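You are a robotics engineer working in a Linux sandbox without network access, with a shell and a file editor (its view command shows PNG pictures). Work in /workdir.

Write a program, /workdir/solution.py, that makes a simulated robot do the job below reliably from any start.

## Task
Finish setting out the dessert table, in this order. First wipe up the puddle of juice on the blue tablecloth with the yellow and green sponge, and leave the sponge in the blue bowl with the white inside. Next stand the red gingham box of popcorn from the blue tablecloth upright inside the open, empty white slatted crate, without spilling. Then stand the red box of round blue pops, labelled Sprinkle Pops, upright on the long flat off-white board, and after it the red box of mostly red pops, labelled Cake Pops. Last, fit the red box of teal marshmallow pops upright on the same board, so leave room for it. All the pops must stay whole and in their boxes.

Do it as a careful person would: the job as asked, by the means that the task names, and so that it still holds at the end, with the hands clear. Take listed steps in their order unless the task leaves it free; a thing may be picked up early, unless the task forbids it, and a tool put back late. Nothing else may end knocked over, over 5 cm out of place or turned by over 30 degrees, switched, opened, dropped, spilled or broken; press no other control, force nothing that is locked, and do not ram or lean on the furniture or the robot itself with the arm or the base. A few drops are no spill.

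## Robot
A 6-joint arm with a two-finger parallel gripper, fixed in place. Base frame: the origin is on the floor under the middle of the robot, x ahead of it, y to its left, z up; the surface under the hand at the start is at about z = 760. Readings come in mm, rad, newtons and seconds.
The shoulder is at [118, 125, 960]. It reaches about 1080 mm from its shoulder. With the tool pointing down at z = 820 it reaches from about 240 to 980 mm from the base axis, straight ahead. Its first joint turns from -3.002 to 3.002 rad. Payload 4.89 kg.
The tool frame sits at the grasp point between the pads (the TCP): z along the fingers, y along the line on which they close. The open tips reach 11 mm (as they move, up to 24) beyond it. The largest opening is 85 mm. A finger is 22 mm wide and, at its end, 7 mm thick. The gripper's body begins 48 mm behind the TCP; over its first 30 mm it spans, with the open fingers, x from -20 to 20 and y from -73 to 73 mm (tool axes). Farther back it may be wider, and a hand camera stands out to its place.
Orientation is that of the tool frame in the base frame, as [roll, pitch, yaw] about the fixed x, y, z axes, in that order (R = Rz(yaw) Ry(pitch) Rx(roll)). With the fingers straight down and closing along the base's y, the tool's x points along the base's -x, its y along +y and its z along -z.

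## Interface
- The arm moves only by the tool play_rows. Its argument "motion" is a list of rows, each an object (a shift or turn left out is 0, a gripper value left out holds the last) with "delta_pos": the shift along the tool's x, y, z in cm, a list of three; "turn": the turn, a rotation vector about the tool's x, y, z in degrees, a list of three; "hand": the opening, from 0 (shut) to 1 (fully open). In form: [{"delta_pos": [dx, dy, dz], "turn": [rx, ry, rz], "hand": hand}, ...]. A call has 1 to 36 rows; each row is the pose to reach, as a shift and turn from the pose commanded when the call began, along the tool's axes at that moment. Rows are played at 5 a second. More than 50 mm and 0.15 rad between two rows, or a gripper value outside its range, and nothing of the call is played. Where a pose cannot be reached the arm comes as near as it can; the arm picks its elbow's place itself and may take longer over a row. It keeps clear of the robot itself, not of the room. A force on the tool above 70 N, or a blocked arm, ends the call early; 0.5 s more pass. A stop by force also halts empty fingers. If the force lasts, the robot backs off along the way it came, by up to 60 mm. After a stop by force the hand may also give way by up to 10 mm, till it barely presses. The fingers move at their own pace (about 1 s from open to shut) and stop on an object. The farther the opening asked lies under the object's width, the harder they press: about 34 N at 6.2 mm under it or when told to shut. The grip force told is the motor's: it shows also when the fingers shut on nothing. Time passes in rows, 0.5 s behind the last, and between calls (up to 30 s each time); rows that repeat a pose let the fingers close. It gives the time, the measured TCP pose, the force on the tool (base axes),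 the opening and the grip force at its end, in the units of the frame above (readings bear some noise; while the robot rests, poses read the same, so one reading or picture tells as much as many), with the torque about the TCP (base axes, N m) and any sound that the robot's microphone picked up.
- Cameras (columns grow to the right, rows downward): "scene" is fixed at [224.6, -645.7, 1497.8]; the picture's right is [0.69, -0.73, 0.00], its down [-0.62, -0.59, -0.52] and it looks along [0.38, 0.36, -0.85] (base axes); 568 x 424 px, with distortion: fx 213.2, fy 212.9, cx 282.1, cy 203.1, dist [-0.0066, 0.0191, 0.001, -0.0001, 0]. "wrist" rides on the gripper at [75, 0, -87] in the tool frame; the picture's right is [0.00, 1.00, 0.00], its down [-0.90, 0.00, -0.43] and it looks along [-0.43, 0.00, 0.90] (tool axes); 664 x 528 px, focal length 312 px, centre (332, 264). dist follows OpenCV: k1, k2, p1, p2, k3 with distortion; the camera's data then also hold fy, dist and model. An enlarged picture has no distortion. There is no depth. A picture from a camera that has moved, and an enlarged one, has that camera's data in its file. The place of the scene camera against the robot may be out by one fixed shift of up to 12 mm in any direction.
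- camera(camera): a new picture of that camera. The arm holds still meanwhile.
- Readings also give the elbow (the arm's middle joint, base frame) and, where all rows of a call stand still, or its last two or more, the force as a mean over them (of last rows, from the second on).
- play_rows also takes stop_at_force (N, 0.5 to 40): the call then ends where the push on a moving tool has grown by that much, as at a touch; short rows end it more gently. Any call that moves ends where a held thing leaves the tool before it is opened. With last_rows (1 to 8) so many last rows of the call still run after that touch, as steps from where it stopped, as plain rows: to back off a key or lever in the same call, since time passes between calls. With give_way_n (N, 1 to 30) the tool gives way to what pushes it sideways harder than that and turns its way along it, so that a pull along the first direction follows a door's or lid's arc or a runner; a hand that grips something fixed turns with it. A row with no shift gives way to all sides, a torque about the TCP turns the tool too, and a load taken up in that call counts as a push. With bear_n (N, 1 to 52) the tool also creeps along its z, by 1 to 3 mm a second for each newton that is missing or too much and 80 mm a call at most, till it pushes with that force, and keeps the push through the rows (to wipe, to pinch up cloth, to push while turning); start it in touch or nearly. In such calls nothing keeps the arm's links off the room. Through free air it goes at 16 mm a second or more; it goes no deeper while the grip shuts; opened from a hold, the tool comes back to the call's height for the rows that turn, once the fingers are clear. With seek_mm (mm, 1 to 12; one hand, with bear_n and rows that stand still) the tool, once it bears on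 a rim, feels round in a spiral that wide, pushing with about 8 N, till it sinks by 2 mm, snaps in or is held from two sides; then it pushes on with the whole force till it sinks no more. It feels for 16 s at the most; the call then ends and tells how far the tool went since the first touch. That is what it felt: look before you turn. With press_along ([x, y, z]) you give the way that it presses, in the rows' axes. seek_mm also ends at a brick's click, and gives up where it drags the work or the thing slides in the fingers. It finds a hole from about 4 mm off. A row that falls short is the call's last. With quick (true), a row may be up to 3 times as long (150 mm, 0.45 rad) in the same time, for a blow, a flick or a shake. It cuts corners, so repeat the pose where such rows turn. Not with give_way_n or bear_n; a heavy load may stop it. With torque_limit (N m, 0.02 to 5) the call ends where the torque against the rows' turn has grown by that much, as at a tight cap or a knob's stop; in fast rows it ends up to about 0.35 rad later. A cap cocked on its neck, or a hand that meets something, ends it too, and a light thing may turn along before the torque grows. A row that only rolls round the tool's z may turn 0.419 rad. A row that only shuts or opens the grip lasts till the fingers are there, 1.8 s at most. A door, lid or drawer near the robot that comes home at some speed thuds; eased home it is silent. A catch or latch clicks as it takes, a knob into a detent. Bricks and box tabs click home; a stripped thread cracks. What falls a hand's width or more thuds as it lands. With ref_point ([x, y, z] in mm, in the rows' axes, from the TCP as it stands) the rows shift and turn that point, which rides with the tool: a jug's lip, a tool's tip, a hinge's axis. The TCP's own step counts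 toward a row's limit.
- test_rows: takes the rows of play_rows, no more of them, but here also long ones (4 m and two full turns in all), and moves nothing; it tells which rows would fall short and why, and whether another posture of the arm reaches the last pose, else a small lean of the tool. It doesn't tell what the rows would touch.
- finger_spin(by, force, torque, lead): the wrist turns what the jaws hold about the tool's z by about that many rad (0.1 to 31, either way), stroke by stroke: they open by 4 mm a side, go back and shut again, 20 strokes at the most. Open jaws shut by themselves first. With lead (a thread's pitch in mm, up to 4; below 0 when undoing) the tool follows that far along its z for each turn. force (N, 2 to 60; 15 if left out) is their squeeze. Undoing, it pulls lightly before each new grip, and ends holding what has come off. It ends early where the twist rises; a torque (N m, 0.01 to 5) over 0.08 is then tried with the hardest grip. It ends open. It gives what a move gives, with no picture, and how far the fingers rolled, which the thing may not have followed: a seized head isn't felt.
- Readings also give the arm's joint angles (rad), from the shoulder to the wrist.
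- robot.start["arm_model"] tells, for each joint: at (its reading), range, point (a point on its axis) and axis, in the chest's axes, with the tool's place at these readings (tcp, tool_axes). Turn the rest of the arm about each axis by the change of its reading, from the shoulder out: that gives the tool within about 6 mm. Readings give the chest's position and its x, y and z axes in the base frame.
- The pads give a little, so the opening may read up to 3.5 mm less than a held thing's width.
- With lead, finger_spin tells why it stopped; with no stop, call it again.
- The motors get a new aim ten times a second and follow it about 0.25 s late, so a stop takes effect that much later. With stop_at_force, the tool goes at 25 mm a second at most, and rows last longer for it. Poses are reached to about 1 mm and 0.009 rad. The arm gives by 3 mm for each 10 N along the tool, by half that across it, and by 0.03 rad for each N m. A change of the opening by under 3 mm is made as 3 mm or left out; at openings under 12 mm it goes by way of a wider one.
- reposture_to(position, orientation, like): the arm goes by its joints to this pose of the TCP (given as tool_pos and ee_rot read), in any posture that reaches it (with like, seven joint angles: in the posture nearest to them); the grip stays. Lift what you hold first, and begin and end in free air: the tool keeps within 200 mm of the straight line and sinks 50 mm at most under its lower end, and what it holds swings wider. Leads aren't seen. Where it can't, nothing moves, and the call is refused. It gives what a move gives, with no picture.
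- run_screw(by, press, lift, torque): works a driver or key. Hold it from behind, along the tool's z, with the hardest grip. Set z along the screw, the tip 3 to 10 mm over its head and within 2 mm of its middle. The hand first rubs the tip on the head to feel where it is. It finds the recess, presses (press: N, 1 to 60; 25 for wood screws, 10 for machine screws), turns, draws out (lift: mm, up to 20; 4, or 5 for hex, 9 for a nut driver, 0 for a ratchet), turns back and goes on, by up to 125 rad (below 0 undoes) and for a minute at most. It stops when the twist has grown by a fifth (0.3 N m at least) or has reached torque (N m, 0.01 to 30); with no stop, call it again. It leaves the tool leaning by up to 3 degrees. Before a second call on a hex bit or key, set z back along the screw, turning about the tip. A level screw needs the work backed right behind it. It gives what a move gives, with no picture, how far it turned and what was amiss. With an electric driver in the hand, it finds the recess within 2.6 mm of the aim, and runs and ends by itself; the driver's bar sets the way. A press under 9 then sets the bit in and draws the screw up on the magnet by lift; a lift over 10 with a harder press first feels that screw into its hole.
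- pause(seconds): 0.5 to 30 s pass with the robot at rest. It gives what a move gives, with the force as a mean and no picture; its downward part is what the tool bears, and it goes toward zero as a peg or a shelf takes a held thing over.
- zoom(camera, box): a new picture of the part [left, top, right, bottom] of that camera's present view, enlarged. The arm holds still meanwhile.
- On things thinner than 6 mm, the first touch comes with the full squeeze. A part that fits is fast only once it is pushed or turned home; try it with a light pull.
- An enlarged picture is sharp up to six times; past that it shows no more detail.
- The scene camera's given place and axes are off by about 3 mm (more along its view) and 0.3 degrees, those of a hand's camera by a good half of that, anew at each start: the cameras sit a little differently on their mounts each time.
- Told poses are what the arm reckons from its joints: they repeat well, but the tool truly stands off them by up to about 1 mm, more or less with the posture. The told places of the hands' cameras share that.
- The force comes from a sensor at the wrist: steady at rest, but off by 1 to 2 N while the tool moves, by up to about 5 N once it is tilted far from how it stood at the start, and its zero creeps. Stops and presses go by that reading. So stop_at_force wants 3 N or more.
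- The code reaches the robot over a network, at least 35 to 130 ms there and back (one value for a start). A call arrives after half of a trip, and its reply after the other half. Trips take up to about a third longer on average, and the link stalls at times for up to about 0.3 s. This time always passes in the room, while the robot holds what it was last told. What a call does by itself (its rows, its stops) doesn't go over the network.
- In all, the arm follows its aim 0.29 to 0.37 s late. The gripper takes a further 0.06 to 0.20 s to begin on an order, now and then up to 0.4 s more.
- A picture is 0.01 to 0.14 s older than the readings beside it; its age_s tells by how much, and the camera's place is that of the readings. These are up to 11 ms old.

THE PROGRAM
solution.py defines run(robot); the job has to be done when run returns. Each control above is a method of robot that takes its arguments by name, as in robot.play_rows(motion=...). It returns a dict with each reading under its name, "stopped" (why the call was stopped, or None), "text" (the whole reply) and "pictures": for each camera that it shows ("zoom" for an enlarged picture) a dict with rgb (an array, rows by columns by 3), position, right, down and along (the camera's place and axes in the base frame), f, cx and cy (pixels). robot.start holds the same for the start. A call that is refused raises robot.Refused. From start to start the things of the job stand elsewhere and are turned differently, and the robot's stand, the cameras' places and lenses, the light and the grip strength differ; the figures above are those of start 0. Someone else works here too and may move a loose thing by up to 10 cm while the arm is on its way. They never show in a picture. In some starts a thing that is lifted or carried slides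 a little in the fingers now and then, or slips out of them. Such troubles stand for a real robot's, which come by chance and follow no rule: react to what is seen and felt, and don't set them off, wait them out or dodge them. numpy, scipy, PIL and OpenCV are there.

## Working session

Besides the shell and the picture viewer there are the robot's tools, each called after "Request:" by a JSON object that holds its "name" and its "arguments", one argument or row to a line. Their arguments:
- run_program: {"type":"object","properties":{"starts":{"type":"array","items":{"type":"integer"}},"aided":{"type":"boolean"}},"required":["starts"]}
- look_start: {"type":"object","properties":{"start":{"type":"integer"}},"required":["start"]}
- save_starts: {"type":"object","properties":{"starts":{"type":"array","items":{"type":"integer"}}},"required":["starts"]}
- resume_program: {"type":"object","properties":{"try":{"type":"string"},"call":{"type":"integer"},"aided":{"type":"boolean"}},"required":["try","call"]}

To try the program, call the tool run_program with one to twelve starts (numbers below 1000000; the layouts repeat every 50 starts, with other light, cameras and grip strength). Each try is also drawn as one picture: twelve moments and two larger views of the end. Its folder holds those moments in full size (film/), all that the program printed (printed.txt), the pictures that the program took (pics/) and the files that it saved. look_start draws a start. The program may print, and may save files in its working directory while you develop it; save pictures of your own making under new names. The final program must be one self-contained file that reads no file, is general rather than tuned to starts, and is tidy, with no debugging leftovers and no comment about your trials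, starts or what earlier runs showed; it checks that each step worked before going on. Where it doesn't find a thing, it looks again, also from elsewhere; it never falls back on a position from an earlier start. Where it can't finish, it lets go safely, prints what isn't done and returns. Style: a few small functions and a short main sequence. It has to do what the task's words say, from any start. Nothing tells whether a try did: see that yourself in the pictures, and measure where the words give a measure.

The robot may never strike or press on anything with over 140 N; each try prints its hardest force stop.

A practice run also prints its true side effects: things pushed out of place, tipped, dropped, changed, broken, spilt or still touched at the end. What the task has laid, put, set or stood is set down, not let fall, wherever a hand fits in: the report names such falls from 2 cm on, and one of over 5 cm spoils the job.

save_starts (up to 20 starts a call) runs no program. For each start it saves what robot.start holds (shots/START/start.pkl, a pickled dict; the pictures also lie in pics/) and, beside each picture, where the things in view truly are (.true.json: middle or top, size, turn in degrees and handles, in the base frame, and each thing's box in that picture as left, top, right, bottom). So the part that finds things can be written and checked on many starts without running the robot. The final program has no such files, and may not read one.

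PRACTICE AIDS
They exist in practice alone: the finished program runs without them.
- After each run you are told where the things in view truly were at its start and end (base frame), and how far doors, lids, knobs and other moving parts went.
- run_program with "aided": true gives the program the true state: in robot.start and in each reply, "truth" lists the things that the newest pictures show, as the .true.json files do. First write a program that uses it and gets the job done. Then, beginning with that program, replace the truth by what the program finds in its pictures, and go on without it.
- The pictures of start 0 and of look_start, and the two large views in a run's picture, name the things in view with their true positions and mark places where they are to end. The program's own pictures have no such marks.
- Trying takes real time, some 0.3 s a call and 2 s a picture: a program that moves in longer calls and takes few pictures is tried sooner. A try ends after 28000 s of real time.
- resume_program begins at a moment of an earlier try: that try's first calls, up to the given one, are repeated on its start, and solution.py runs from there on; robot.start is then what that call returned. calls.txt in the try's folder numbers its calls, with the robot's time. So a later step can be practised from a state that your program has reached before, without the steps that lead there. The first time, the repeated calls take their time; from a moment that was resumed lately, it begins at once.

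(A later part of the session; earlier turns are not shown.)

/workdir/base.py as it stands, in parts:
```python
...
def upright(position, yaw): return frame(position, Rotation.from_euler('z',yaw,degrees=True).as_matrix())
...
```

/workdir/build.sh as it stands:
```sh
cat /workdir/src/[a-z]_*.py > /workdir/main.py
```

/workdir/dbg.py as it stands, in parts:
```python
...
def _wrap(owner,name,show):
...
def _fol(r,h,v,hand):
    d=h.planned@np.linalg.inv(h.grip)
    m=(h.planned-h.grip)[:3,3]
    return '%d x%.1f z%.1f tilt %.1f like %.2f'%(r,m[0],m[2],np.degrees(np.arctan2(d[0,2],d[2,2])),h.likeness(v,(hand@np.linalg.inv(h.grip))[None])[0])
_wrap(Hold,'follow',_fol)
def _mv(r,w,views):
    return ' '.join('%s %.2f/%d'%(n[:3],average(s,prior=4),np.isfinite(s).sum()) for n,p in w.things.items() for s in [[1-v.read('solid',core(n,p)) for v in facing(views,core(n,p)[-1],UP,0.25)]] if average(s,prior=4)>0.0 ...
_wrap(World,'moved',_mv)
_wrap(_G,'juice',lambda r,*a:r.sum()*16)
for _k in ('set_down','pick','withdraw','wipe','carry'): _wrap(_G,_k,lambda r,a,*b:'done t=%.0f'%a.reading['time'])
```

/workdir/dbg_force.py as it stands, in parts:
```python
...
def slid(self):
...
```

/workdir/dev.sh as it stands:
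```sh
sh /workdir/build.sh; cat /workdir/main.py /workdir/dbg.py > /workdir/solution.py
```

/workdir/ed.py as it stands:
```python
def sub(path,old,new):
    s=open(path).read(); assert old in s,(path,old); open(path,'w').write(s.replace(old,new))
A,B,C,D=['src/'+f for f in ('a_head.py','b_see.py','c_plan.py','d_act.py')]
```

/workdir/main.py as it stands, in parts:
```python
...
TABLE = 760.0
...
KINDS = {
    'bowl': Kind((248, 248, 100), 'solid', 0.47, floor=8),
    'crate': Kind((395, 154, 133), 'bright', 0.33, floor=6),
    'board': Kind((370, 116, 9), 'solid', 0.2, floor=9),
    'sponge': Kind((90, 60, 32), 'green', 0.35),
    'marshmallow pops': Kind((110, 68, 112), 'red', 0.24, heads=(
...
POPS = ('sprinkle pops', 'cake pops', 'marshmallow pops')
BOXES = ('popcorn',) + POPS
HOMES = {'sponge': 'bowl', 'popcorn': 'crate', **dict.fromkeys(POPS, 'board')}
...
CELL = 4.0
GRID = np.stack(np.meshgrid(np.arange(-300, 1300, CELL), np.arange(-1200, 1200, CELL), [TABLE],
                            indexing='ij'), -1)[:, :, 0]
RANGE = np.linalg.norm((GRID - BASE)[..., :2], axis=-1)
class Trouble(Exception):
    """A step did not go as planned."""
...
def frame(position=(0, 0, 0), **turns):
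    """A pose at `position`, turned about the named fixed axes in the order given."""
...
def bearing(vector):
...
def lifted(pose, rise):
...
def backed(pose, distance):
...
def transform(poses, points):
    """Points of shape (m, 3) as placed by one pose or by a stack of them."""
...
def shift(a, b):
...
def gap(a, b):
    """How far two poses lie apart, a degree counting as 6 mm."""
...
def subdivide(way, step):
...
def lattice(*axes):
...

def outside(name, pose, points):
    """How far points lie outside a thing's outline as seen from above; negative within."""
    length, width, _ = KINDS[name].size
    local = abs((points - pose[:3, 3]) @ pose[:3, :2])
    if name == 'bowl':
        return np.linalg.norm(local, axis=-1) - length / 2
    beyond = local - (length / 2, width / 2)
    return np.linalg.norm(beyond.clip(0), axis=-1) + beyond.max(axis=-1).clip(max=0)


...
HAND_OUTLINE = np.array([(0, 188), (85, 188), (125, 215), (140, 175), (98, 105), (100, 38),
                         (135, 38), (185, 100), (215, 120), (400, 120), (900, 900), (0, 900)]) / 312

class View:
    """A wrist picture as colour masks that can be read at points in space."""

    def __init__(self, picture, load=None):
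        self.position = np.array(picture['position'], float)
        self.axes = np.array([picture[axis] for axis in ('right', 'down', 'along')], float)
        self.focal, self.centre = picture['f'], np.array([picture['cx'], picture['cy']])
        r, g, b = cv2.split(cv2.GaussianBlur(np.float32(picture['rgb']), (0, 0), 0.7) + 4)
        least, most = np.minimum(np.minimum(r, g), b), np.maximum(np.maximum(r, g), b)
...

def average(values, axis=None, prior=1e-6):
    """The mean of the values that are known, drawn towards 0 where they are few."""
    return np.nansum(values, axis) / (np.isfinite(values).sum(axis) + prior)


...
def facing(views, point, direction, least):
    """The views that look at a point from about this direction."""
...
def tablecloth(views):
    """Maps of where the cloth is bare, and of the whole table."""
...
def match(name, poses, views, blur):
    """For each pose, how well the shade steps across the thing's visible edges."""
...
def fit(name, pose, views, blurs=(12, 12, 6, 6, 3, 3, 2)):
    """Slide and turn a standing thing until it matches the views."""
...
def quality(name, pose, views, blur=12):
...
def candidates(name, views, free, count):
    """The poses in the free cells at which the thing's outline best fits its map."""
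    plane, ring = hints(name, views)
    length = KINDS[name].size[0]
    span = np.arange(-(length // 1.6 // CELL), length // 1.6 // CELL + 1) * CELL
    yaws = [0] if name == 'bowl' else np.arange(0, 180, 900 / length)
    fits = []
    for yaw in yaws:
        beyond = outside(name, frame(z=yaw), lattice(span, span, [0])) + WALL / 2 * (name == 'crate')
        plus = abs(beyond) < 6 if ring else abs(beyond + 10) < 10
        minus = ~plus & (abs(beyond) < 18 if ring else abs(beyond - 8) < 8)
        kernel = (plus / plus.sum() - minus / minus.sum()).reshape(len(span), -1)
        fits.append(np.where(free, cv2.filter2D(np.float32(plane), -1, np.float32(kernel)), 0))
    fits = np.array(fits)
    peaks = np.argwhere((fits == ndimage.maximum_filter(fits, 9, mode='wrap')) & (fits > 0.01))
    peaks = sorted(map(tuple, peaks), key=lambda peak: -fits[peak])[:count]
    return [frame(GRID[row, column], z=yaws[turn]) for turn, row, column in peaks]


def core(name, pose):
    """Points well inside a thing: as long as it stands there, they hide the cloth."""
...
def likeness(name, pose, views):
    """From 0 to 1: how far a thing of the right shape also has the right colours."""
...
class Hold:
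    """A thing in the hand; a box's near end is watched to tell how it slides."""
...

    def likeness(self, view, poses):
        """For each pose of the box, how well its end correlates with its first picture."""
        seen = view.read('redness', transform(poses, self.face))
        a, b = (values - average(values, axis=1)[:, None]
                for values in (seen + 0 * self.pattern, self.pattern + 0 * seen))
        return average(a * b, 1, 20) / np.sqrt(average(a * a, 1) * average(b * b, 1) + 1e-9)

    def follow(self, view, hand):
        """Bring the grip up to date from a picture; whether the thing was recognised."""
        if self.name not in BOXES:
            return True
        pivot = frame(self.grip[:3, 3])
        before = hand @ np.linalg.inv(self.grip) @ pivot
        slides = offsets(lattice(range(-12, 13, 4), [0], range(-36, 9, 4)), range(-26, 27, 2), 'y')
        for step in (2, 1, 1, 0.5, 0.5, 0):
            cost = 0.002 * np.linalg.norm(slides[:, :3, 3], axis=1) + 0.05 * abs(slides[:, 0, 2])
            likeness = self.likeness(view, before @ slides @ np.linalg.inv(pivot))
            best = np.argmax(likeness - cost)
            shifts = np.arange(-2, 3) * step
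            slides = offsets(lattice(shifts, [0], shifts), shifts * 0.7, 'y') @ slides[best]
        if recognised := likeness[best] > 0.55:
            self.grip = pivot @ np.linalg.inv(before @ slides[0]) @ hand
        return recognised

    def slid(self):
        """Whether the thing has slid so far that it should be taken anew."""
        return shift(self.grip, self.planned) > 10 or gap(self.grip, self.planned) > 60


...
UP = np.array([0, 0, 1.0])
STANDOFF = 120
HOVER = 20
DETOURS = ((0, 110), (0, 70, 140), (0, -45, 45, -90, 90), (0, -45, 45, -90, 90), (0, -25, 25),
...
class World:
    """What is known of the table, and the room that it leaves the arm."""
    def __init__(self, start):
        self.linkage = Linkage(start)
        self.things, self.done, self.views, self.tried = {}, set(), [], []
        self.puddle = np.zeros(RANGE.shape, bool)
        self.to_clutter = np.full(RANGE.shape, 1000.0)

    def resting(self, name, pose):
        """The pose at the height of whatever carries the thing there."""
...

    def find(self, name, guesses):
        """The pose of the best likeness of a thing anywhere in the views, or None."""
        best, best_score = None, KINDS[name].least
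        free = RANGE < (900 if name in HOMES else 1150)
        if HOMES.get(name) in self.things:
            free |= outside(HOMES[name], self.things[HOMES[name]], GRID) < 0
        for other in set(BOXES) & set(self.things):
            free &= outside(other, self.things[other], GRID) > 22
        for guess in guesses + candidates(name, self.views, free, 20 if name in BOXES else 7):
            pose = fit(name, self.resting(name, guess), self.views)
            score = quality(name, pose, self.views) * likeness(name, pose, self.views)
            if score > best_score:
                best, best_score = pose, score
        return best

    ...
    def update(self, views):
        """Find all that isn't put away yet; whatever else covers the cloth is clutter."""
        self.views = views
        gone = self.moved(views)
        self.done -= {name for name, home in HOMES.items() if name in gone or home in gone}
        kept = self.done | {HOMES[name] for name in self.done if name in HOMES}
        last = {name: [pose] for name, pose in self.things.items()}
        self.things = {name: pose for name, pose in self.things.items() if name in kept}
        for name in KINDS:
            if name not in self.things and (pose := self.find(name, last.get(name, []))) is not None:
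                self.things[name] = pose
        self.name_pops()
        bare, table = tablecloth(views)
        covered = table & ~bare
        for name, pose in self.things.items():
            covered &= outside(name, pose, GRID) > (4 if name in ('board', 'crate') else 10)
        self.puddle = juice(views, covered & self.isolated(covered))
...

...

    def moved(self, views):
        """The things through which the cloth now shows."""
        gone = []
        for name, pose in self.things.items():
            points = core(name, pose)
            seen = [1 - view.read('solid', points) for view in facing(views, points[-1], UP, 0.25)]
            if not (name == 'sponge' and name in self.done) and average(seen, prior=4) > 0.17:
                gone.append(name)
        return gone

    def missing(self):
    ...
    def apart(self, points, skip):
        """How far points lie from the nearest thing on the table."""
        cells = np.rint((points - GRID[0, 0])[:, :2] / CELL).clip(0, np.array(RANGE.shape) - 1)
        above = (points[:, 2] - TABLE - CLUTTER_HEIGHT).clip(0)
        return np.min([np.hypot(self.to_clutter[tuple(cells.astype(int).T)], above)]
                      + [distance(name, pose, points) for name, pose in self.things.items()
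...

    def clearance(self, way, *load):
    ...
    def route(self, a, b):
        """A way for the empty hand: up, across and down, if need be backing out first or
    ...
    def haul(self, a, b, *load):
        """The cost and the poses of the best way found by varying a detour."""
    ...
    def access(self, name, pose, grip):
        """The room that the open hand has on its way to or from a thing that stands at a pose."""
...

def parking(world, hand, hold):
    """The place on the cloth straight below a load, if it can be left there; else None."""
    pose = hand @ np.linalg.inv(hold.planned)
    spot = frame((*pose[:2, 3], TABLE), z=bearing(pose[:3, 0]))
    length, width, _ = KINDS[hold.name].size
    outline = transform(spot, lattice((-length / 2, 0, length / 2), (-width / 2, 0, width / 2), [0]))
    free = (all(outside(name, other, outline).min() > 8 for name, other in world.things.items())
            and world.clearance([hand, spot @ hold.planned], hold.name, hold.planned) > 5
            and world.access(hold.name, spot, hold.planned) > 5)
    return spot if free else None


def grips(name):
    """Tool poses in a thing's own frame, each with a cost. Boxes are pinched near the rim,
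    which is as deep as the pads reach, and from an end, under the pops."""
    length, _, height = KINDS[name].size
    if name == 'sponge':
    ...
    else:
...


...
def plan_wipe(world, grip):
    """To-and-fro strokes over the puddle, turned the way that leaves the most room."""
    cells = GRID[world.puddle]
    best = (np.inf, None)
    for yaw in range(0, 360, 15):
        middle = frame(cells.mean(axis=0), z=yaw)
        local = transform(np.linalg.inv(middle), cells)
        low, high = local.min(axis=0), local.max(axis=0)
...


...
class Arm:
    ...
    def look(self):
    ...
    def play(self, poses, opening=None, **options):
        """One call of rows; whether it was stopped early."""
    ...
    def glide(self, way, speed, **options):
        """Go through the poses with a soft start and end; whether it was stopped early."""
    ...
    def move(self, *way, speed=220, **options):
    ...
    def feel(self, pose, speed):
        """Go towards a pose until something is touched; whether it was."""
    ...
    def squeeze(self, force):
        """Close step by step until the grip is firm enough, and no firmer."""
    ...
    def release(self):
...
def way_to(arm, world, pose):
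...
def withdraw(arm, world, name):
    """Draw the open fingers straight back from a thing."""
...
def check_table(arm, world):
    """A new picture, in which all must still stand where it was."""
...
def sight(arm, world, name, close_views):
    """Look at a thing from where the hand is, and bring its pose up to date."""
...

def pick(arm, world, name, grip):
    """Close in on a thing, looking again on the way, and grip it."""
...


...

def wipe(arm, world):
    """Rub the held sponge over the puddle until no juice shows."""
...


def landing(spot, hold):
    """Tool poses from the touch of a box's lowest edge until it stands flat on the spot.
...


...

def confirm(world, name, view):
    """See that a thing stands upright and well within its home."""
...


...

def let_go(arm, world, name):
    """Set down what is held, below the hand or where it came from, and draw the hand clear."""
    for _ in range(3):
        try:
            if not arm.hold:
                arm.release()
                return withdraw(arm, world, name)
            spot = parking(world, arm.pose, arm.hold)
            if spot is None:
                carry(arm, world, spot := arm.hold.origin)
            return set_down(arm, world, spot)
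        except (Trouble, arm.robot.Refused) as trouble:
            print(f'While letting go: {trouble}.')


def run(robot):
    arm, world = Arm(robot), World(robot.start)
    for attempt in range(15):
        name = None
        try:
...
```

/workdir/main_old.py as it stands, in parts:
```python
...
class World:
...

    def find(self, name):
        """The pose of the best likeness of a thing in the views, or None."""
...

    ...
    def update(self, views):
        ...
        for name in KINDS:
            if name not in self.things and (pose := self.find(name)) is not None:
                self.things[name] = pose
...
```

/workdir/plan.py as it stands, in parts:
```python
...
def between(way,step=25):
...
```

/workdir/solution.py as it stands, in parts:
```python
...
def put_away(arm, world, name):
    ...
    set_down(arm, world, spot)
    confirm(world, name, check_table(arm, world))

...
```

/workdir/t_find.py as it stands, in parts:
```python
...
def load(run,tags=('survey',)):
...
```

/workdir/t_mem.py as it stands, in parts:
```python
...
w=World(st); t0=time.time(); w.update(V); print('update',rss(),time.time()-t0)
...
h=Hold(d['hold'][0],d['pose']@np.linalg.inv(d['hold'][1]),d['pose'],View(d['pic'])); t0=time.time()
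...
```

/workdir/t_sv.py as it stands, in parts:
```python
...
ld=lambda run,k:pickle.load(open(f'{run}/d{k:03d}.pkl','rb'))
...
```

View /workdir/v/a.png

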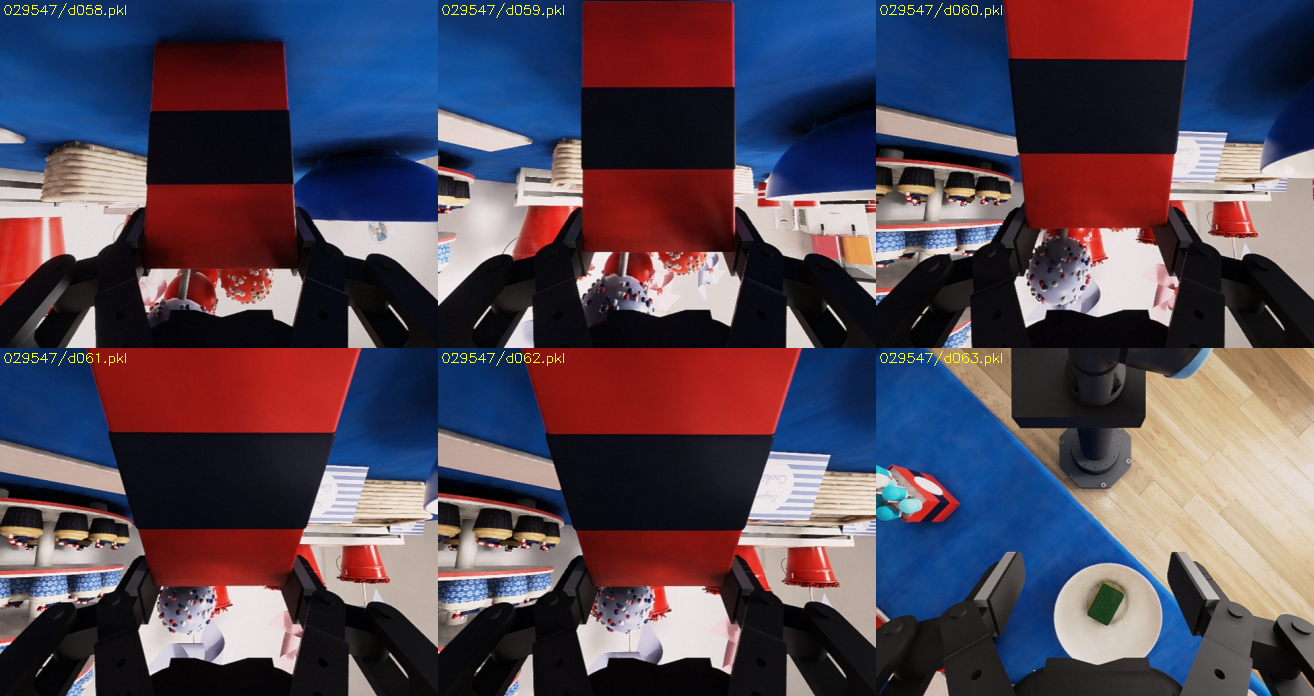

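```bash
cd /workdir && cp -r src src_029 && cp main.py main_029.py && python - <<'E'
from ed import *
s=open(B).read()
i=s.index('class View:'); j=s.index('def average(')
s=s[:i]+'''def colour_mask(rgb, shade):
    """How far each pixel of a picture shows a shade."""
    r, g, b = cv2.split(cv2.GaussianBlur(np.float32(rgb), (0, 0), 0.7) + 4)
    least, most = np.minimum(np.minimum(r, g), b), np.maximum(np.maximum(r, g), b)
    if shade == 'bright':
        return 2.5 * np.log((least + 10) / (262 - least))
    if shade == 'redness':
        return cv2.GaussianBlur(np.clip(2.5 * (r - g) / (r + g), 0, 1), (0, 0), 1.9)
    if shade == 'gingham':
        checks = (r > 1.15 * g) & (b > 0.9 * g) & (r > b)
        return cv2.morphologyEx(np.uint8(checks), cv2.MORPH_CLOSE, np.ones((11, 11)))
    if shade == 'popcorn':
        cream = np.clip(25 * (g - b) / (g + b) - 0.25, 0, 1) * (g > 0.75 * r)
        return np.clip((r / b - 0.3) / 0.7, 0, 1) * (1 - cv2.GaussianBlur(cream, (0, 0), 1.5) / 2)
    return {
        'solid': (r > 0.45 * b) | (g > 0.78 * b) | (g < 1.35 * r),
        'red': (r > np.minimum(1.7 * g, g + 80)) & (r > 1.4 * b),
        'green': (g > 1.15 * r) & (g > 1.15 * b),
        'teal': (g > 1.25 * r) & (g > 0.8 * b) & (b > 0.9 * g),
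        'pale': (least > 0.6 * most) & (most > 70),
        'pink': (r > 1.1 * g) & (r < 1.9 * g) & (b > 0.85 * g) & (b < 1.4 * g),
    }[shade]


class View:
    """A wrist picture whose colour masks can be read at points in space."""

    def __init__(self, picture, load=None):
        self.rgb, self.position = np.uint8(picture['rgb']), np.array(picture['position'], float)
        focal, centre = picture['f'], np.array([picture['cx'], picture['cy']])
        lens = np.array([(focal, 0, centre[0]), (0, focal, centre[1]), (0, 0, 1)])
        lens = lens @ [picture[axis] for axis in ('right', 'down', 'along')]
        self.projection = np.c_[lens, -lens @ self.position]
        self.hidden = np.zeros(self.rgb.shape[:2], np.uint8)
        for side in (-1, 1):
            cv2.fillPoly(self.hidden, [np.int32(HAND_OUTLINE * (side, 1) * focal + centre)], 1)
        if load is not None:
            outline = np.int32(np.dstack(self.pixels(load)))
            cv2.fillConvexPoly(self.hidden, cv2.convexHull(outline), 1)

    @functools.lru_cache(maxsize=32)
    def mask(self, shade):
        """A shade's mask, NaN behind the hand and the load; but redness is to show the load."""
        mask = cv2.GaussianBlur(np.float32(colour_mask(self.rgb, shade)), (0, 0), 0.6)
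        return mask if shade == 'redness' else np.where(self.hidden, np.float32('nan'), mask)

    def pixels(self, points):
        points = np.float32(points).reshape(-1, points.shape[-2], 3)
        column, row, depth = cv2.split(cv2.transform(points, self.projection))
        return [np.clip(value / np.maximum(depth, 1e-3), -9999, 9999) for value in (column, row)]

    def read(self, shade, points):
        """A mask's values at the points; NaN outside the picture."""
        values = cv2.remap(self.mask(shade), *self.pixels(points), cv2.INTER_LINEAR,
                           borderValue=np.nan)
        return values.reshape(points.shape[:-1])


'''+s[j:]
open(B,'w').write(s)
sub(B,'''        fits.append(np.where(free, cv2.filter2D(np.float32(plane), -1, np.float32(kernel)), 0))
    fits = np.array(fits)
    peaks = np.argwhere((fits == ndimage.maximum_filter(fits, 9, mode='wrap')) & (fits > 0.01))
    peaks = sorted(map(tuple, peaks), key=lambda peak: -fits[peak])[:count]
    return [frame(GRID[row, column], z=yaws[turn]) for turn, row, column in peaks]
''','''        fitting = cv2.filter2D(np.float32(plane), -1, np.float32(kernel)) * free
        fits.append(cv2.dilate(fitting, None)[::3, ::3].copy())
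    fits = np.array(fits)
    highest = ndimage.maximum_filter(fits, (9, 3, 3), mode='wrap')
    peaks = map(tuple, np.argwhere((fits == highest) & (fits > 0.01)))
    return [frame(GRID[3 * row, 3 * column], z=yaws[turn])
            for turn, row, column in sorted(peaks, key=lambda peak: -fits[peak])[:count]]
''')
sub(B,'''    def likeness(self, view, poses):
        """For each pose of the box, how well its end correlates with its first picture."""
        seen = view.read('redness', transform(poses, self.face))
        a, b = (values - average(values, axis=1)[:, None]
                for values in (seen + 0 * self.pattern, self.pattern + 0 * seen))
        return average(a * b, 1, 20) / np.sqrt(average(a * a, 1) * average(b * b, 1) + 1e-9)
''','''    def likeness(self, view, pose):
        """How well the end of the box, at this pose, correlates with its first picture."""
        pairs = np.array([self.pattern, view.read('redness', transform(pose, self.face))])
        pairs = pairs[:, np.isfinite(pairs).all(axis=0)]
        a, b = pairs - average(pairs, axis=1)[:, None]
        return a @ b / np.sqrt((a @ a) * (b @ b) + 1e-9) * len(a) / (len(a) + 20)
''')
sub(B,'''            likeness = self.likeness(view, before @ slides @ np.linalg.inv(pivot))
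''','''            likeness = [self.likeness(view, pose) for pose in before @ slides @ np.linalg.inv(pivot)]
''')
sub(C,'''    def find(self, name, guesses):''','''    def find(self, name):''')
sub(C,'''        for other in set(BOXES) & set(self.things):
            free &= outside(other, self.things[other], GRID) > 22
        for guess in guesses + candidates(name, self.views, free, 20 if name in BOXES else 7):
            pose = fit(name, self.resting(name, guess), self.views)
            score = quality(name, pose, self.views) * likeness(name, pose, self.views)
            if score > best_score:
''','''        for guess in candidates(name, self.views, free & self.vacant(GRID), 20 if name in BOXES else 7):
            pose = fit(name, self.resting(name, guess), self.views)
            score = quality(name, pose, self.views) * likeness(name, pose, self.views)
            if score > best_score and self.vacant(pose[:3, 3]):
''')
sub(C,'''    def find(self, name):''','''    def vacant(self, points):
        """Whether points lie clear of all the boxes found so far."""
        return np.all([outside(name, pose, points) > 22
                       for name, pose in self.things.items() if name in BOXES], axis=0)

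    def find(self, name):''')
sub(C,'''        last = {name: [pose] for name, pose in self.things.items()}
''','')
sub(C,'self.find(name, last.get(name, []))','self.find(name)')
sub(C,'''    def moved(self, views):
        """The things through which the cloth now shows."""
        gone = []
        for name, pose in self.things.items():
            points = core(name, pose)
            seen = [1 - view.read('solid', points) for view in facing(views, points[-1], UP, 0.25)]
            if not (name == 'sponge' and name in self.done) and average(seen, prior=4) > 0.17:
                gone.append(name)
        return gone
''','''    def bareness(self, name, views):
        """The share of cloth seen where a thing should be, with nothing else in between."""
        points, seen = core(name, self.things[name]), []
        for view in facing(views, points[-1], UP, 0.25):
            rays = np.linspace(points, view.position, 40)
            blocked = self.apart(rays.reshape(-1, 3), name).reshape(40, -1).min(axis=0) < 4
            seen.append(np.where(blocked, np.nan, 1 - view.read('solid', points)))
        return average(seen, prior=4)

    def moved(self, views):
        """The things through which the cloth now shows."""
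        return [name for name in self.things if self.bareness(name, views) > 0.17
                and not (name == 'sponge' and name in self.done)]
''')
s=open('dbg.py').read()
s=s.replace("h.likeness(v,(hand@np.linalg.inv(h.grip))[None])[0]","h.likeness(v,hand@np.linalg.inv(h.grip))")
i=s.index('def _mv('); j=s.index("_wrap(World,'moved'")
s=s[:i]+"def _mv(r,w,views):\n    return ' '.join('%s %.2f'%(n[:3],b) for n in w.things if (b:=w.bareness(n,views))>0.04 and not (n=='sponge' and n in w.done))\n"+s[j:]
open('dbg.py','w').write(s)
E
sh build.sh; python t_mem.py
```

```text
start (84, 92)
views (98, 97)
update (166, 233) 23.975489377975464
popcorn
follow (168, 233) 0.6730506420135498
plan (168, 233) 7.1904566287994385
```

```bash
cd /workdir && sed -i '/import main_old/d' t_cmp.py && ls runs/02[3-9]*/w009.pkl | wc -l; ls runs/02[3-9]*/w*.pkl | wc -l; cat > t_cmp1.py <<'E'
from t_sv import *
def P(p): return '(%.0f %.0f %.0f)'%(*p[:2,3],bearing(p[:3,0]))
st=pickle.load(open('shots/0/start.pkl','rb'))
files=sorted(glob.glob(sys.argv[1]))[int(sys.argv[2])::int(sys.argv[3])]
for f in files:
    run=f[:-9]; k=int(f[-7:-4]); old=pickle.load(open(f,'rb'))[0]
    V=[View(ld(run,j)['pic']) for j in range(max(1,k-8),k+1)]
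    w=World(st); t0=time.time()
    for n in HOMES:
        if old.get(n) is not None and old[n][2,3]>762: w.things[n]=old[n]; w.done.add(n); w.things[HOMES[n]]=old[HOMES[n]]
    w.update(V); s=''
    for n in KINDS:
        a,b=old.get(n),w.things.get(n)
        if a is None or b is None: s+=' %s missing %s %s'%(n,a is None,b is None); continue
        if shift(a,b)>7 or (n!='bowl' and abs((bearing(a[:3,0])-bearing(b[:3,0])+(180 if n in POPS else 90))%(360 if n in POPS else 180)-(180 if n in POPS else 90))>7): s+=' %s %s %.2f -> %s %.2f'%(n[:4],P(a),quality(n,a,V),P(b),quality(n,b,V))
    print(f[5:],'%.0fs'%(time.time()-t0),s,flush=True)
E
(OMP_NUM_THREADS=1 python t_cmp1.py 'runs/02[3-9]*/w009.pkl' 0 2 > /tmp/c0.txt 2>&1; OMP_NUM_THREADS=1 python t_cmp1.py 'runs/02[8]*/w*.pkl' 0 2 >> /tmp/c0.txt 2>&1) & (OMP_NUM_THREADS=1 python t_cmp1.py 'runs/02[3-9]*/w009.pkl' 1 2 > /tmp/c1.txt 2>&1; OMP_NUM_THREADS=1 python t_cmp1.py 'runs/02[8]*/w*.pkl' 1 2 >> /tmp/c1.txt 2>&1) & sleep 60; cat /tmp/c0.txt /tmp/c1.txt
```

```text
36
128
023_start512/w009.pkl 26s 
023_start519/w009.pkl 31s 
023_start517/w009.pkl 29s 
```

```bash
cd /workdir && cat > t_seq.py <<'E'
import glob,re
for f in sorted(glob.glob('runs/0[12][0-9]_*/log.txt')):
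    if '028_' in f: continue
    name=None; seq=[]
    def flush():
        if name and name!='spong' and any(isinstance(s,tuple) and (abs(s[1])>5 or abs(s[2])>6) for s in seq):
            out=[];prev=None
            for s in seq:
                out.append('%.0f/%.0f'%s[1:] if isinstance(s,tuple) else s)
            print(f[5:-8],name,' '.join(out)[:170])
    for l in open(f):
        if l.startswith('plan '): flush(); name=l[5:10]; seq=[]
        m=re.match(r'follow (\d) x(\S+) z(\S+) tilt (\S+)',l)
        if m: seq.append(tuple(map(float,m.groups()[1:])))
        if l.startswith('TROUBLE') and seq and seq[-1]!='T': seq.append('T')
        if l.startswith('carry done'): seq.append('|')
        if "'stop_at_force': 15" in l: seq.append('ROLL'+('!'+re.search(r'row (\d+)',l).group(1)+'of'+l.split()[1] if 'stopped' in l else ''))
    flush()
E
python t_seq.py; cat /tmp/c0.txt /tmp/c1.txt | awk 'NF>2'; cat /tmp/c0.txt /tmp/c1.txt | wc -l
```

```text
020_start311 sprin -16/8 T -16/8 ROLL
020_start333 popco -0/-0 -1/-0 -2/0 -4/-1 -4/-1 -6/-0 | -6/-0
020_start344 marsh -10/13 T -10/13 ROLL
022_start401 cake  -0/3 -0/4 -0/4 -0/5 -0/8 -0/8 | -0/8 ROLL
022_start407 marsh -4/3 -6/4 -6/4 -6/4 -6/6 -6/6 | -6/5 ROLL
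022_start416 popco 0/-0 -4/-0 -5/-0 -5/-0 -7/-1 -8/-1 -8/-1 | -8/-1
023_start520 marsh -10/12 T -10/20 -9/20 ROLL!19of19
023_start526 marsh -20/6 T -21/6 ROLL
023_start529 popco -1/2 -7/7 -7/7 -9/7 -9/7 -9/7 -9/7 | -9/7 ROLL
027_start520 cake  -0/-0 -0/0 -0/1 0/-0 0/-0 -2/6 | -1/6 ROLL
027_start526 sprin 0/2 -1/6 -2/6 -2/7 -2/6 | -2/5 ROLL
029_start543 sprin -7/19 T -7/19 ROLL T
029_start547 cake  -10/10 -20/22 T -15/43 -15/45 ROLL!17of22
029_start550 popco -0/-0 -0/-0 -3/2 -3/2 -6/3 -5/3 -7/4 | -7/4 ROLL
029_start553 marsh -23/4 T -23/5 ROLL
029_start606 sprin -3/23 T -3/23 ROLL
029_start606 sprin -7/10 -7/10 T -7/10 -7/10 T -7/11 ROLL
029_start615 marsh 0/-0 T -19/6 -19/6 ROLL
6
```

```bash
cd /workdir && cat /tmp/c0.txt /tmp/c1.txt | awk 'NF>2'; cat /tmp/c0.txt /tmp/c1.txt | wc -l; python - <<'E'
from ed import *
sub(B,'''        return shift(self.grip, self.planned) > 10 or gap(self.grip, self.planned) > 60
''','''        return shift(self.grip, self.planned) > 10 or abs(self.tilt()) > 10

    def tilt(self):
        """How far the thing has pivoted in the pads."""
        turn = self.planned[:3, :3] @ self.grip[:3, :3].T
        return np.degrees(np.arctan2(turn[0, 2], turn[2, 2]))

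    def landing(self, spot):
        """Tool poses from the touch of the thing's lowest edge until it stands flat on a spot."""
        edge = np.array([np.sign(self.tilt()) * KINDS[self.name].size[0] / 2, 0, 0])
        way = np.array([spot @ frame(edge, y=angle) @ frame(-edge) @ self.grip
                        for angle in np.linspace(self.tilt(), 0, 6)])
        way[:, :3, :3] = (spot @ self.planned)[:3, :3]
        return way
''')
sub(A,'''def outside(name, pose, points):''','''def cells(points):
    """The indices of the grid cells under some points."""
    indices = np.rint((points - GRID[0, 0])[:, :2] / CELL).clip(0, np.array(RANGE.shape) - 1)
    return tuple(indices.astype(int).T)


def outside(name, pose, points):''')
sub(C,'''        cells = np.rint((points - GRID[0, 0])[:, :2] / CELL).clip(0, np.array(RANGE.shape) - 1)
''','')
sub(C,'self.to_clutter[tuple(cells.astype(int).T)]','self.to_clutter[cells(points)]')
sub(C,'''        self.puddle = np.zeros(RANGE.shape, bool)
''','''        self.table = self.puddle = np.zeros(RANGE.shape, bool)
''')
sub(C,'''        bare, table = tablecloth(views)
        covered = table & ~bare''','''        bare, self.table = tablecloth(views)
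        covered = self.table & ~bare''')
s=open(C).read(); i=s.index('def parking('); j=s.index('def grips(')
s=s[:i]+'''def parking(world, hand, hold):
    """The place on the cloth straight below a load, if it can be left there; else None."""
    spot = frame((0, 0, TABLE), z=bearing((hand @ np.linalg.inv(hold.grip))[:3, 1]) - 90)
    spot[:2, 3] = (hand - hold.landing(spot)[0])[:2, 3]
    length, width, _ = KINDS[hold.name].size
    outline = transform(spot, lattice((-1, 0, 1), (-1, 0, 1), [0]) * (length / 2 + 8, width / 2 + 8, 0))
    take = spot @ hold.planned
    free = (world.table[cells(outline)].all()
            and all(outside(name, pose, outline).min() > 0 for name, pose in world.things.items())
            and world.clearance([hand, take], hold.name, hold.planned) > 3
            and world.clearance([take, backed(take, CLOSE)], hold.name) > 3)
    return spot if free else None


'''+s[j:]
s=s.replace('STANDOFF = 120\n','FAR, STANDOFF, CLOSE = 230, 120, 55\n')
s=s.replace('''    cells = GRID[world.puddle]
''','''    wet = GRID[world.puddle]
''').replace('frame(cells.mean(axis=0), z=yaw)','frame(wet.mean(axis=0), z=yaw)').replace('transform(np.linalg.inv(middle), cells)','transform(np.linalg.inv(middle), wet)')
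open(C,'w').write(s)

s=open(D).read(); i=s.index('def pick('); j=s.index('def wipe(')
s=s[:i]+'''def grasp(arm, world, name, grip, stops):
    """Close in on a thing, looking again at each stop, and grip it."""
    close_views = []
    for stop in stops:
        sight(arm, world, name, close_views)
        arm.move(backed(world.things[name] @ grip, stop), speed=120)
    sight(arm, world, name, close_views)
    arm.move(world.things[name] @ grip, speed=25, stop_at_force=7)
    opening, force = (46, 7) if name == 'sponge' else (KINDS[name].size[1] - 1, 18)
    arm.play([arm.pose], opening)
    if not arm.squeeze(force):
        raise Trouble(f'the fingers missed the {name}')
    view = arm.look()
    arm.hold = Hold(name, world.things.pop(name), arm.pose, view)


def pick(arm, world, name, grip):
    """Go to a thing, from as far off as there is room for, and grip it."""
    take = world.things[name] @ grip
    world.tried.append(take)
    far = backed(take, FAR)
    roomy = world.clearance([far, take], name) > 15 and world.route(arm.pose, far)
    *across, entry = way_to(arm, world, far if roomy else backed(take, STANDOFF))
    arm.move(*across)
    check_table(arm, world)
    arm.move(entry)
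    grasp(arm, world, name, grip, (STANDOFF, CLOSE) if roomy else (CLOSE,))


def legs(hold, way):
    """A way in short legs, each with its pace. Near the table a box goes slowly, so that the
    hand would not run into it after a slip."""
    ceiling = TABLE + hold.planned[2, 3] + 2 * HOVER if hold.name in BOXES else 0
    for low, stretch in itertools.groupby(subdivide(way, 30)[1:], lambda at: at[2, 3] < ceiling):
        stretch = list(stretch)
        for leg in np.array_split(stretch, len(stretch) // (6 if low else 12) + 1):
            yield leg, {'speed': 45, 'stop_at_force': 7} if low else {'speed': 120}


def carry(arm, world, spot, regrips=5):
    """Take the load to just over a spot. If it slides, set it down and grip it anew."""
    hold = arm.hold
    way = world.haul(arm.pose, spot @ hold.planned, hold.name, hold.planned)[1]
    if way is None:
        raise Trouble(f'there is no free way for the {hold.name}')
    for leg, pace in legs(hold, way[:-1]):
        sag = max(0, hold.landing(spot)[0][2, 3] - way[-1][2, 3])
        arm.move(*lifted(leg, sag), **pace)
        if hold.name in BOXES and arm.reading['gripper_force'] < 16:
            arm.squeeze(16)
        held_well = hold.follow(check_table(arm, world), arm.pose) and not hold.slid()
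        if regrips and not held_well and (rest := parking(world, arm.pose, hold)) is not None:
            set_down(arm, world, rest)
            grasp(arm, world, hold.name, hold.planned, (CLOSE,))
            return carry(arm, world, spot, regrips - 1)


'''+s[j:]
i=s.index('def landing('); j=s.index('def confirm(')
s=s[:i]+'''def touch_down(arm, spot, least_rise):
    """Bring the load level over a spot and lower it; whether it is then borne as foreseen."""
    hold, grip = arm.hold, arm.hold.grip
    touch = hold.landing(spot)[0]
    height = arm.pose[2, 3] - touch[2, 3]
    rise = max(15 - height, least_rise)
    arm.move(lifted(arm.pose, rise), lifted(touch, height + rise), speed=60)
    touched = arm.feel(lifted(touch, 8), 25) or arm.feel(lifted(touch, -14), 10)
    hold.follow(arm.look(), arm.pose)
    return ((touched or hold.name == 'sponge') and gap(hold.grip, grip) < 22
            and arm.pose[2, 3] - touch[2, 3] < 35)


def roll_upright(arm, spot):
    """Roll a box that has pivoted in the pads back on its lowest edge; whether it is upright."""
    hold = arm.hold
    if abs(hold.tilt()) > 3:
        way = hold.landing(spot)
        way[:, :3, 3] += arm.pose[:3, 3] - way[0, :3, 3] - UP
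        if not arm.glide(way[1:], 15, stop_at_force=15):
            hold.grip = np.linalg.inv(spot) @ arm.pose
        hold.follow(arm.look(), arm.pose)
    return abs(hold.tilt()) < 8


def set_down(arm, world, spot):
    """Lower the load until it stands on a spot, and let go."""
    name = arm.hold.name
    for least_rise in (0, 10, 10, 10, 10, 10):
        borne = touch_down(arm, spot, least_rise)
        if borne and roll_upright(arm, spot):
            break
    if not borne:
        raise Trouble(f'the {name} would not go down on its spot')
    arm.release()
    world.things[name] = spot
    withdraw(arm, world, name)


'''+s[j:]
i=s.index('def let_go('); j=s.index('def run(')
s=s[:i]+'''def let_go(arm, world, name):
    """Set down what is held, below the hand or where it came from, and draw the hand clear."""
    for _ in range(5):
        try:
            if not arm.hold:
                arm.release()
                return withdraw(arm, world, name)
            spot = parking(world, arm.pose, arm.hold)
            if spot is None or world.access(name, spot, arm.hold.planned) < 5:
                carry(arm, world, spot := arm.hold.origin)
            return set_down(arm, world, spot)
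        except (Trouble, arm.robot.Refused) as trouble:
            print(f'While letting go: {trouble}.')
    arm.hold = None
    arm.feel(lifted(arm.pose, TABLE + 30 - arm.pose[2, 3]), 25)
    arm.release()


'''+s[j:]
open(D,'w').write(s)
E
cat dbg_force.py
```

```text
12

# ---- development: pretend that boxes slid, to exercise parking and taking anew
_rng=np.random.default_rng(); _slid=Hold.slid; _cnt={}
def slid(self):
    if self.name in BOXES and not getattr(self,'forced',0) and _cnt.get(self.name,0)<(2 if self.name==POPS[-1] else 1) and _rng.random()<0.7:
        _cnt[self.name]=_cnt.get(self.name,0)+1; self.forced=1
    return getattr(self,'forced',0) or _slid(self)
Hold.slid=slid
```

```bash
cd /workdir; ps aux --sort=-%cpu | head -4 | cut -c1-150; cat /tmp/c0.txt /tmp/c1.txt | wc -l
```

```text
USER       PID %CPU %MEM    VSZ   RSS TTY      STAT START   TIME COMMAND
agent    29247 25.0  0.1   7112  4208 ?        R    01:08   0:00 ps aux --sort=-%cpu
12
```

```bash
cd /workdir && cat > t_mv.py <<'E'
from t_sv import *
st=pickle.load(open('shots/0/start.pkl','rb'))
def pp(m): x,y,z,a=map(float,m.split()); return frame((x,y,z),z=a)
for run in sorted(glob.glob(sys.argv[1]))[int(sys.argv[2])::int(sys.argv[3])]:
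    w=World(st); k=0; out=[]; held=None
    for l in open(run+'/log.txt'):
        if l.startswith('  look'): k=int(l.split()[1]); fresh=True
        elif l.startswith('update'): w.things,w.puddle,w.to_clutter=pickle.load(open(f'{run}/w{k:03d}.pkl','rb'))
        elif l.startswith('plan'): m=re.match(r'plan (.*) lean.*spot \((.*)\)',l); name=m[1]; spot=pp(m[2])
        elif l.startswith('sight') or l.startswith('confirm'):
            m=re.match(r'\w+ (.*)\((.*)\)',l); w.things[m[1]]=pp(m[2])
        elif l.startswith('pick done'): w.things.pop(name,None)
        elif l.startswith('TROUBLE'): w.things={}
        elif l.startswith('moved') and w.things and not any(n not in w.things for n in ('bowl','crate','board')):
            d=ld(run,k); load=None
            if d['hold']:
                n,g=d['hold']; L,W,H=KINDS[n].size
                load=transform(d['pose']@np.linalg.inv(g),lattice((-L/2-4,L/2+4),(-W/2-4,W/2+4),(-4,H+4)))
            v=View(d['pic'],load)
            for n in w.things:
                if n=='sponge' and w.things[n][2,3]>762: continue
                b=w.bareness(n,[v])
                if b>0.06: out.append('%d:%s %.2f'%(k,n[:3],b))
    print(run[5:],' '.join(out)[:200],flush=True)
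E
sleep 560; cat /tmp/c0.txt /tmp/c1.txt | awk 'NF>2'; cat /tmp/c0.txt /tmp/c1.txt | wc -l
```

```text
028_start536/w099.pkl 10s  cake (623 -228 -90) 0.30 -> (643 -245 -0) 0.60
028_start537/w067.pkl 17s  boar (912 -515 45) 0.32 -> (906 -520 46) 0.32
028_start538/w129.pkl 5s  mars (660 -294 -100) 0.30 -> (677 -315 -10) 0.62
67
```

```bash
cd /workdir && while pgrep -f t_cmp1 >/dev/null; do sleep 5; done; cat /tmp/c0.txt /tmp/c1.txt | awk 'NF>2'; cat /tmp/c0.txt /tmp/c1.txt | wc -l; sh build.sh; (OMP_NUM_THREADS=1 python t_mv.py 'runs/02[2379]*' 0 2 > /tmp/m0.txt 2>&1 & OMP_NUM_THREADS=1 python t_mv.py 'runs/02[2379]*' 1 2 > /tmp/m1.txt 2>&1; wait); cat /tmp/m0.txt /tmp/m1.txt | awk 'NF>1'; cat /tmp/m0.txt /tmp/m1.txt | wc -l
```

```text
028_start536/w099.pkl 10s  cake (623 -228 -90) 0.30 -> (643 -245 -0) 0.60
028_start537/w067.pkl 17s  boar (912 -515 45) 0.32 -> (906 -520 46) 0.32
028_start538/w129.pkl 5s  mars (660 -294 -100) 0.30 -> (677 -315 -10) 0.62
74
022_start401 20:spr 0.08 35:cra 0.08 37:cra 0.06 38:mar 0.09
022_start405 35:cra 0.06 37:cra 0.07
022_start408 27:cra 0.09
022_start415 31:cra 0.06
023_start519 34:cra 0.08 38:mar 0.07
023_start521 26:mar 0.06 27:mar 0.12 38:cra 0.07
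023_start524 27:cra 0.07 38:mar 0.12 39:mar 0.06
023_start526 34:cra 0.08 36:cra 0.08
023_start529 25:mar 0.09 35:cra 0.12 38:mar 0.07
027_start534 37:mar 0.10
029_start542 38:cra 0.08
029_start545 35:cra 0.10
029_start547 31:mar 0.08 36:mar 0.07 37:cra 0.08 81:cak 0.13 110:cak 0.14 139:cak 0.14 168:cak 0.14 197:cak 0.13
029_start550 39:cra 0.07
029_start606 167:mar 0.06 202:boa 0.09 203:boa 0.14 204:boa 0.18
022_start413 29:cra 0.11 30:cra 0.08
023_start517 32:cra 0.11 37:mar 0.06
023_start520 35:cra 0.07 41:mar 0.07
023_start523 28:cra 0.09
023_start525 40:mar 0.09
027_start526 34:cra 0.08 36:cra 0.07
027_start532 27:mar 0.12 33:cra 0.07
029_start543 36:cra 0.06
029_start548 33:cra 0.10
029_start553 34:cra 0.12 37:cra 0.11 39:mar 0.06
029_start632 26:mar 0.08 27:mar 0.06 60:mar 0.13
40
```

```bash
cd /workdir && python - <<'E'
from ed import *
sub(C,'self.bareness(name, views) > 0.17','self.bareness(name, views) > 0.22')
sub(D,'confirm(world, name, check_table(arm, world))','confirm(world, name, arm.look())')
sub('dbg.py',"('set_down','pick',","('set_down','pick','grasp',")
E
sh dev.sh; cat dbg_force.py >> solution.py; python -c "import solution"; rm -f log.txt
```

```text
(no output)
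```

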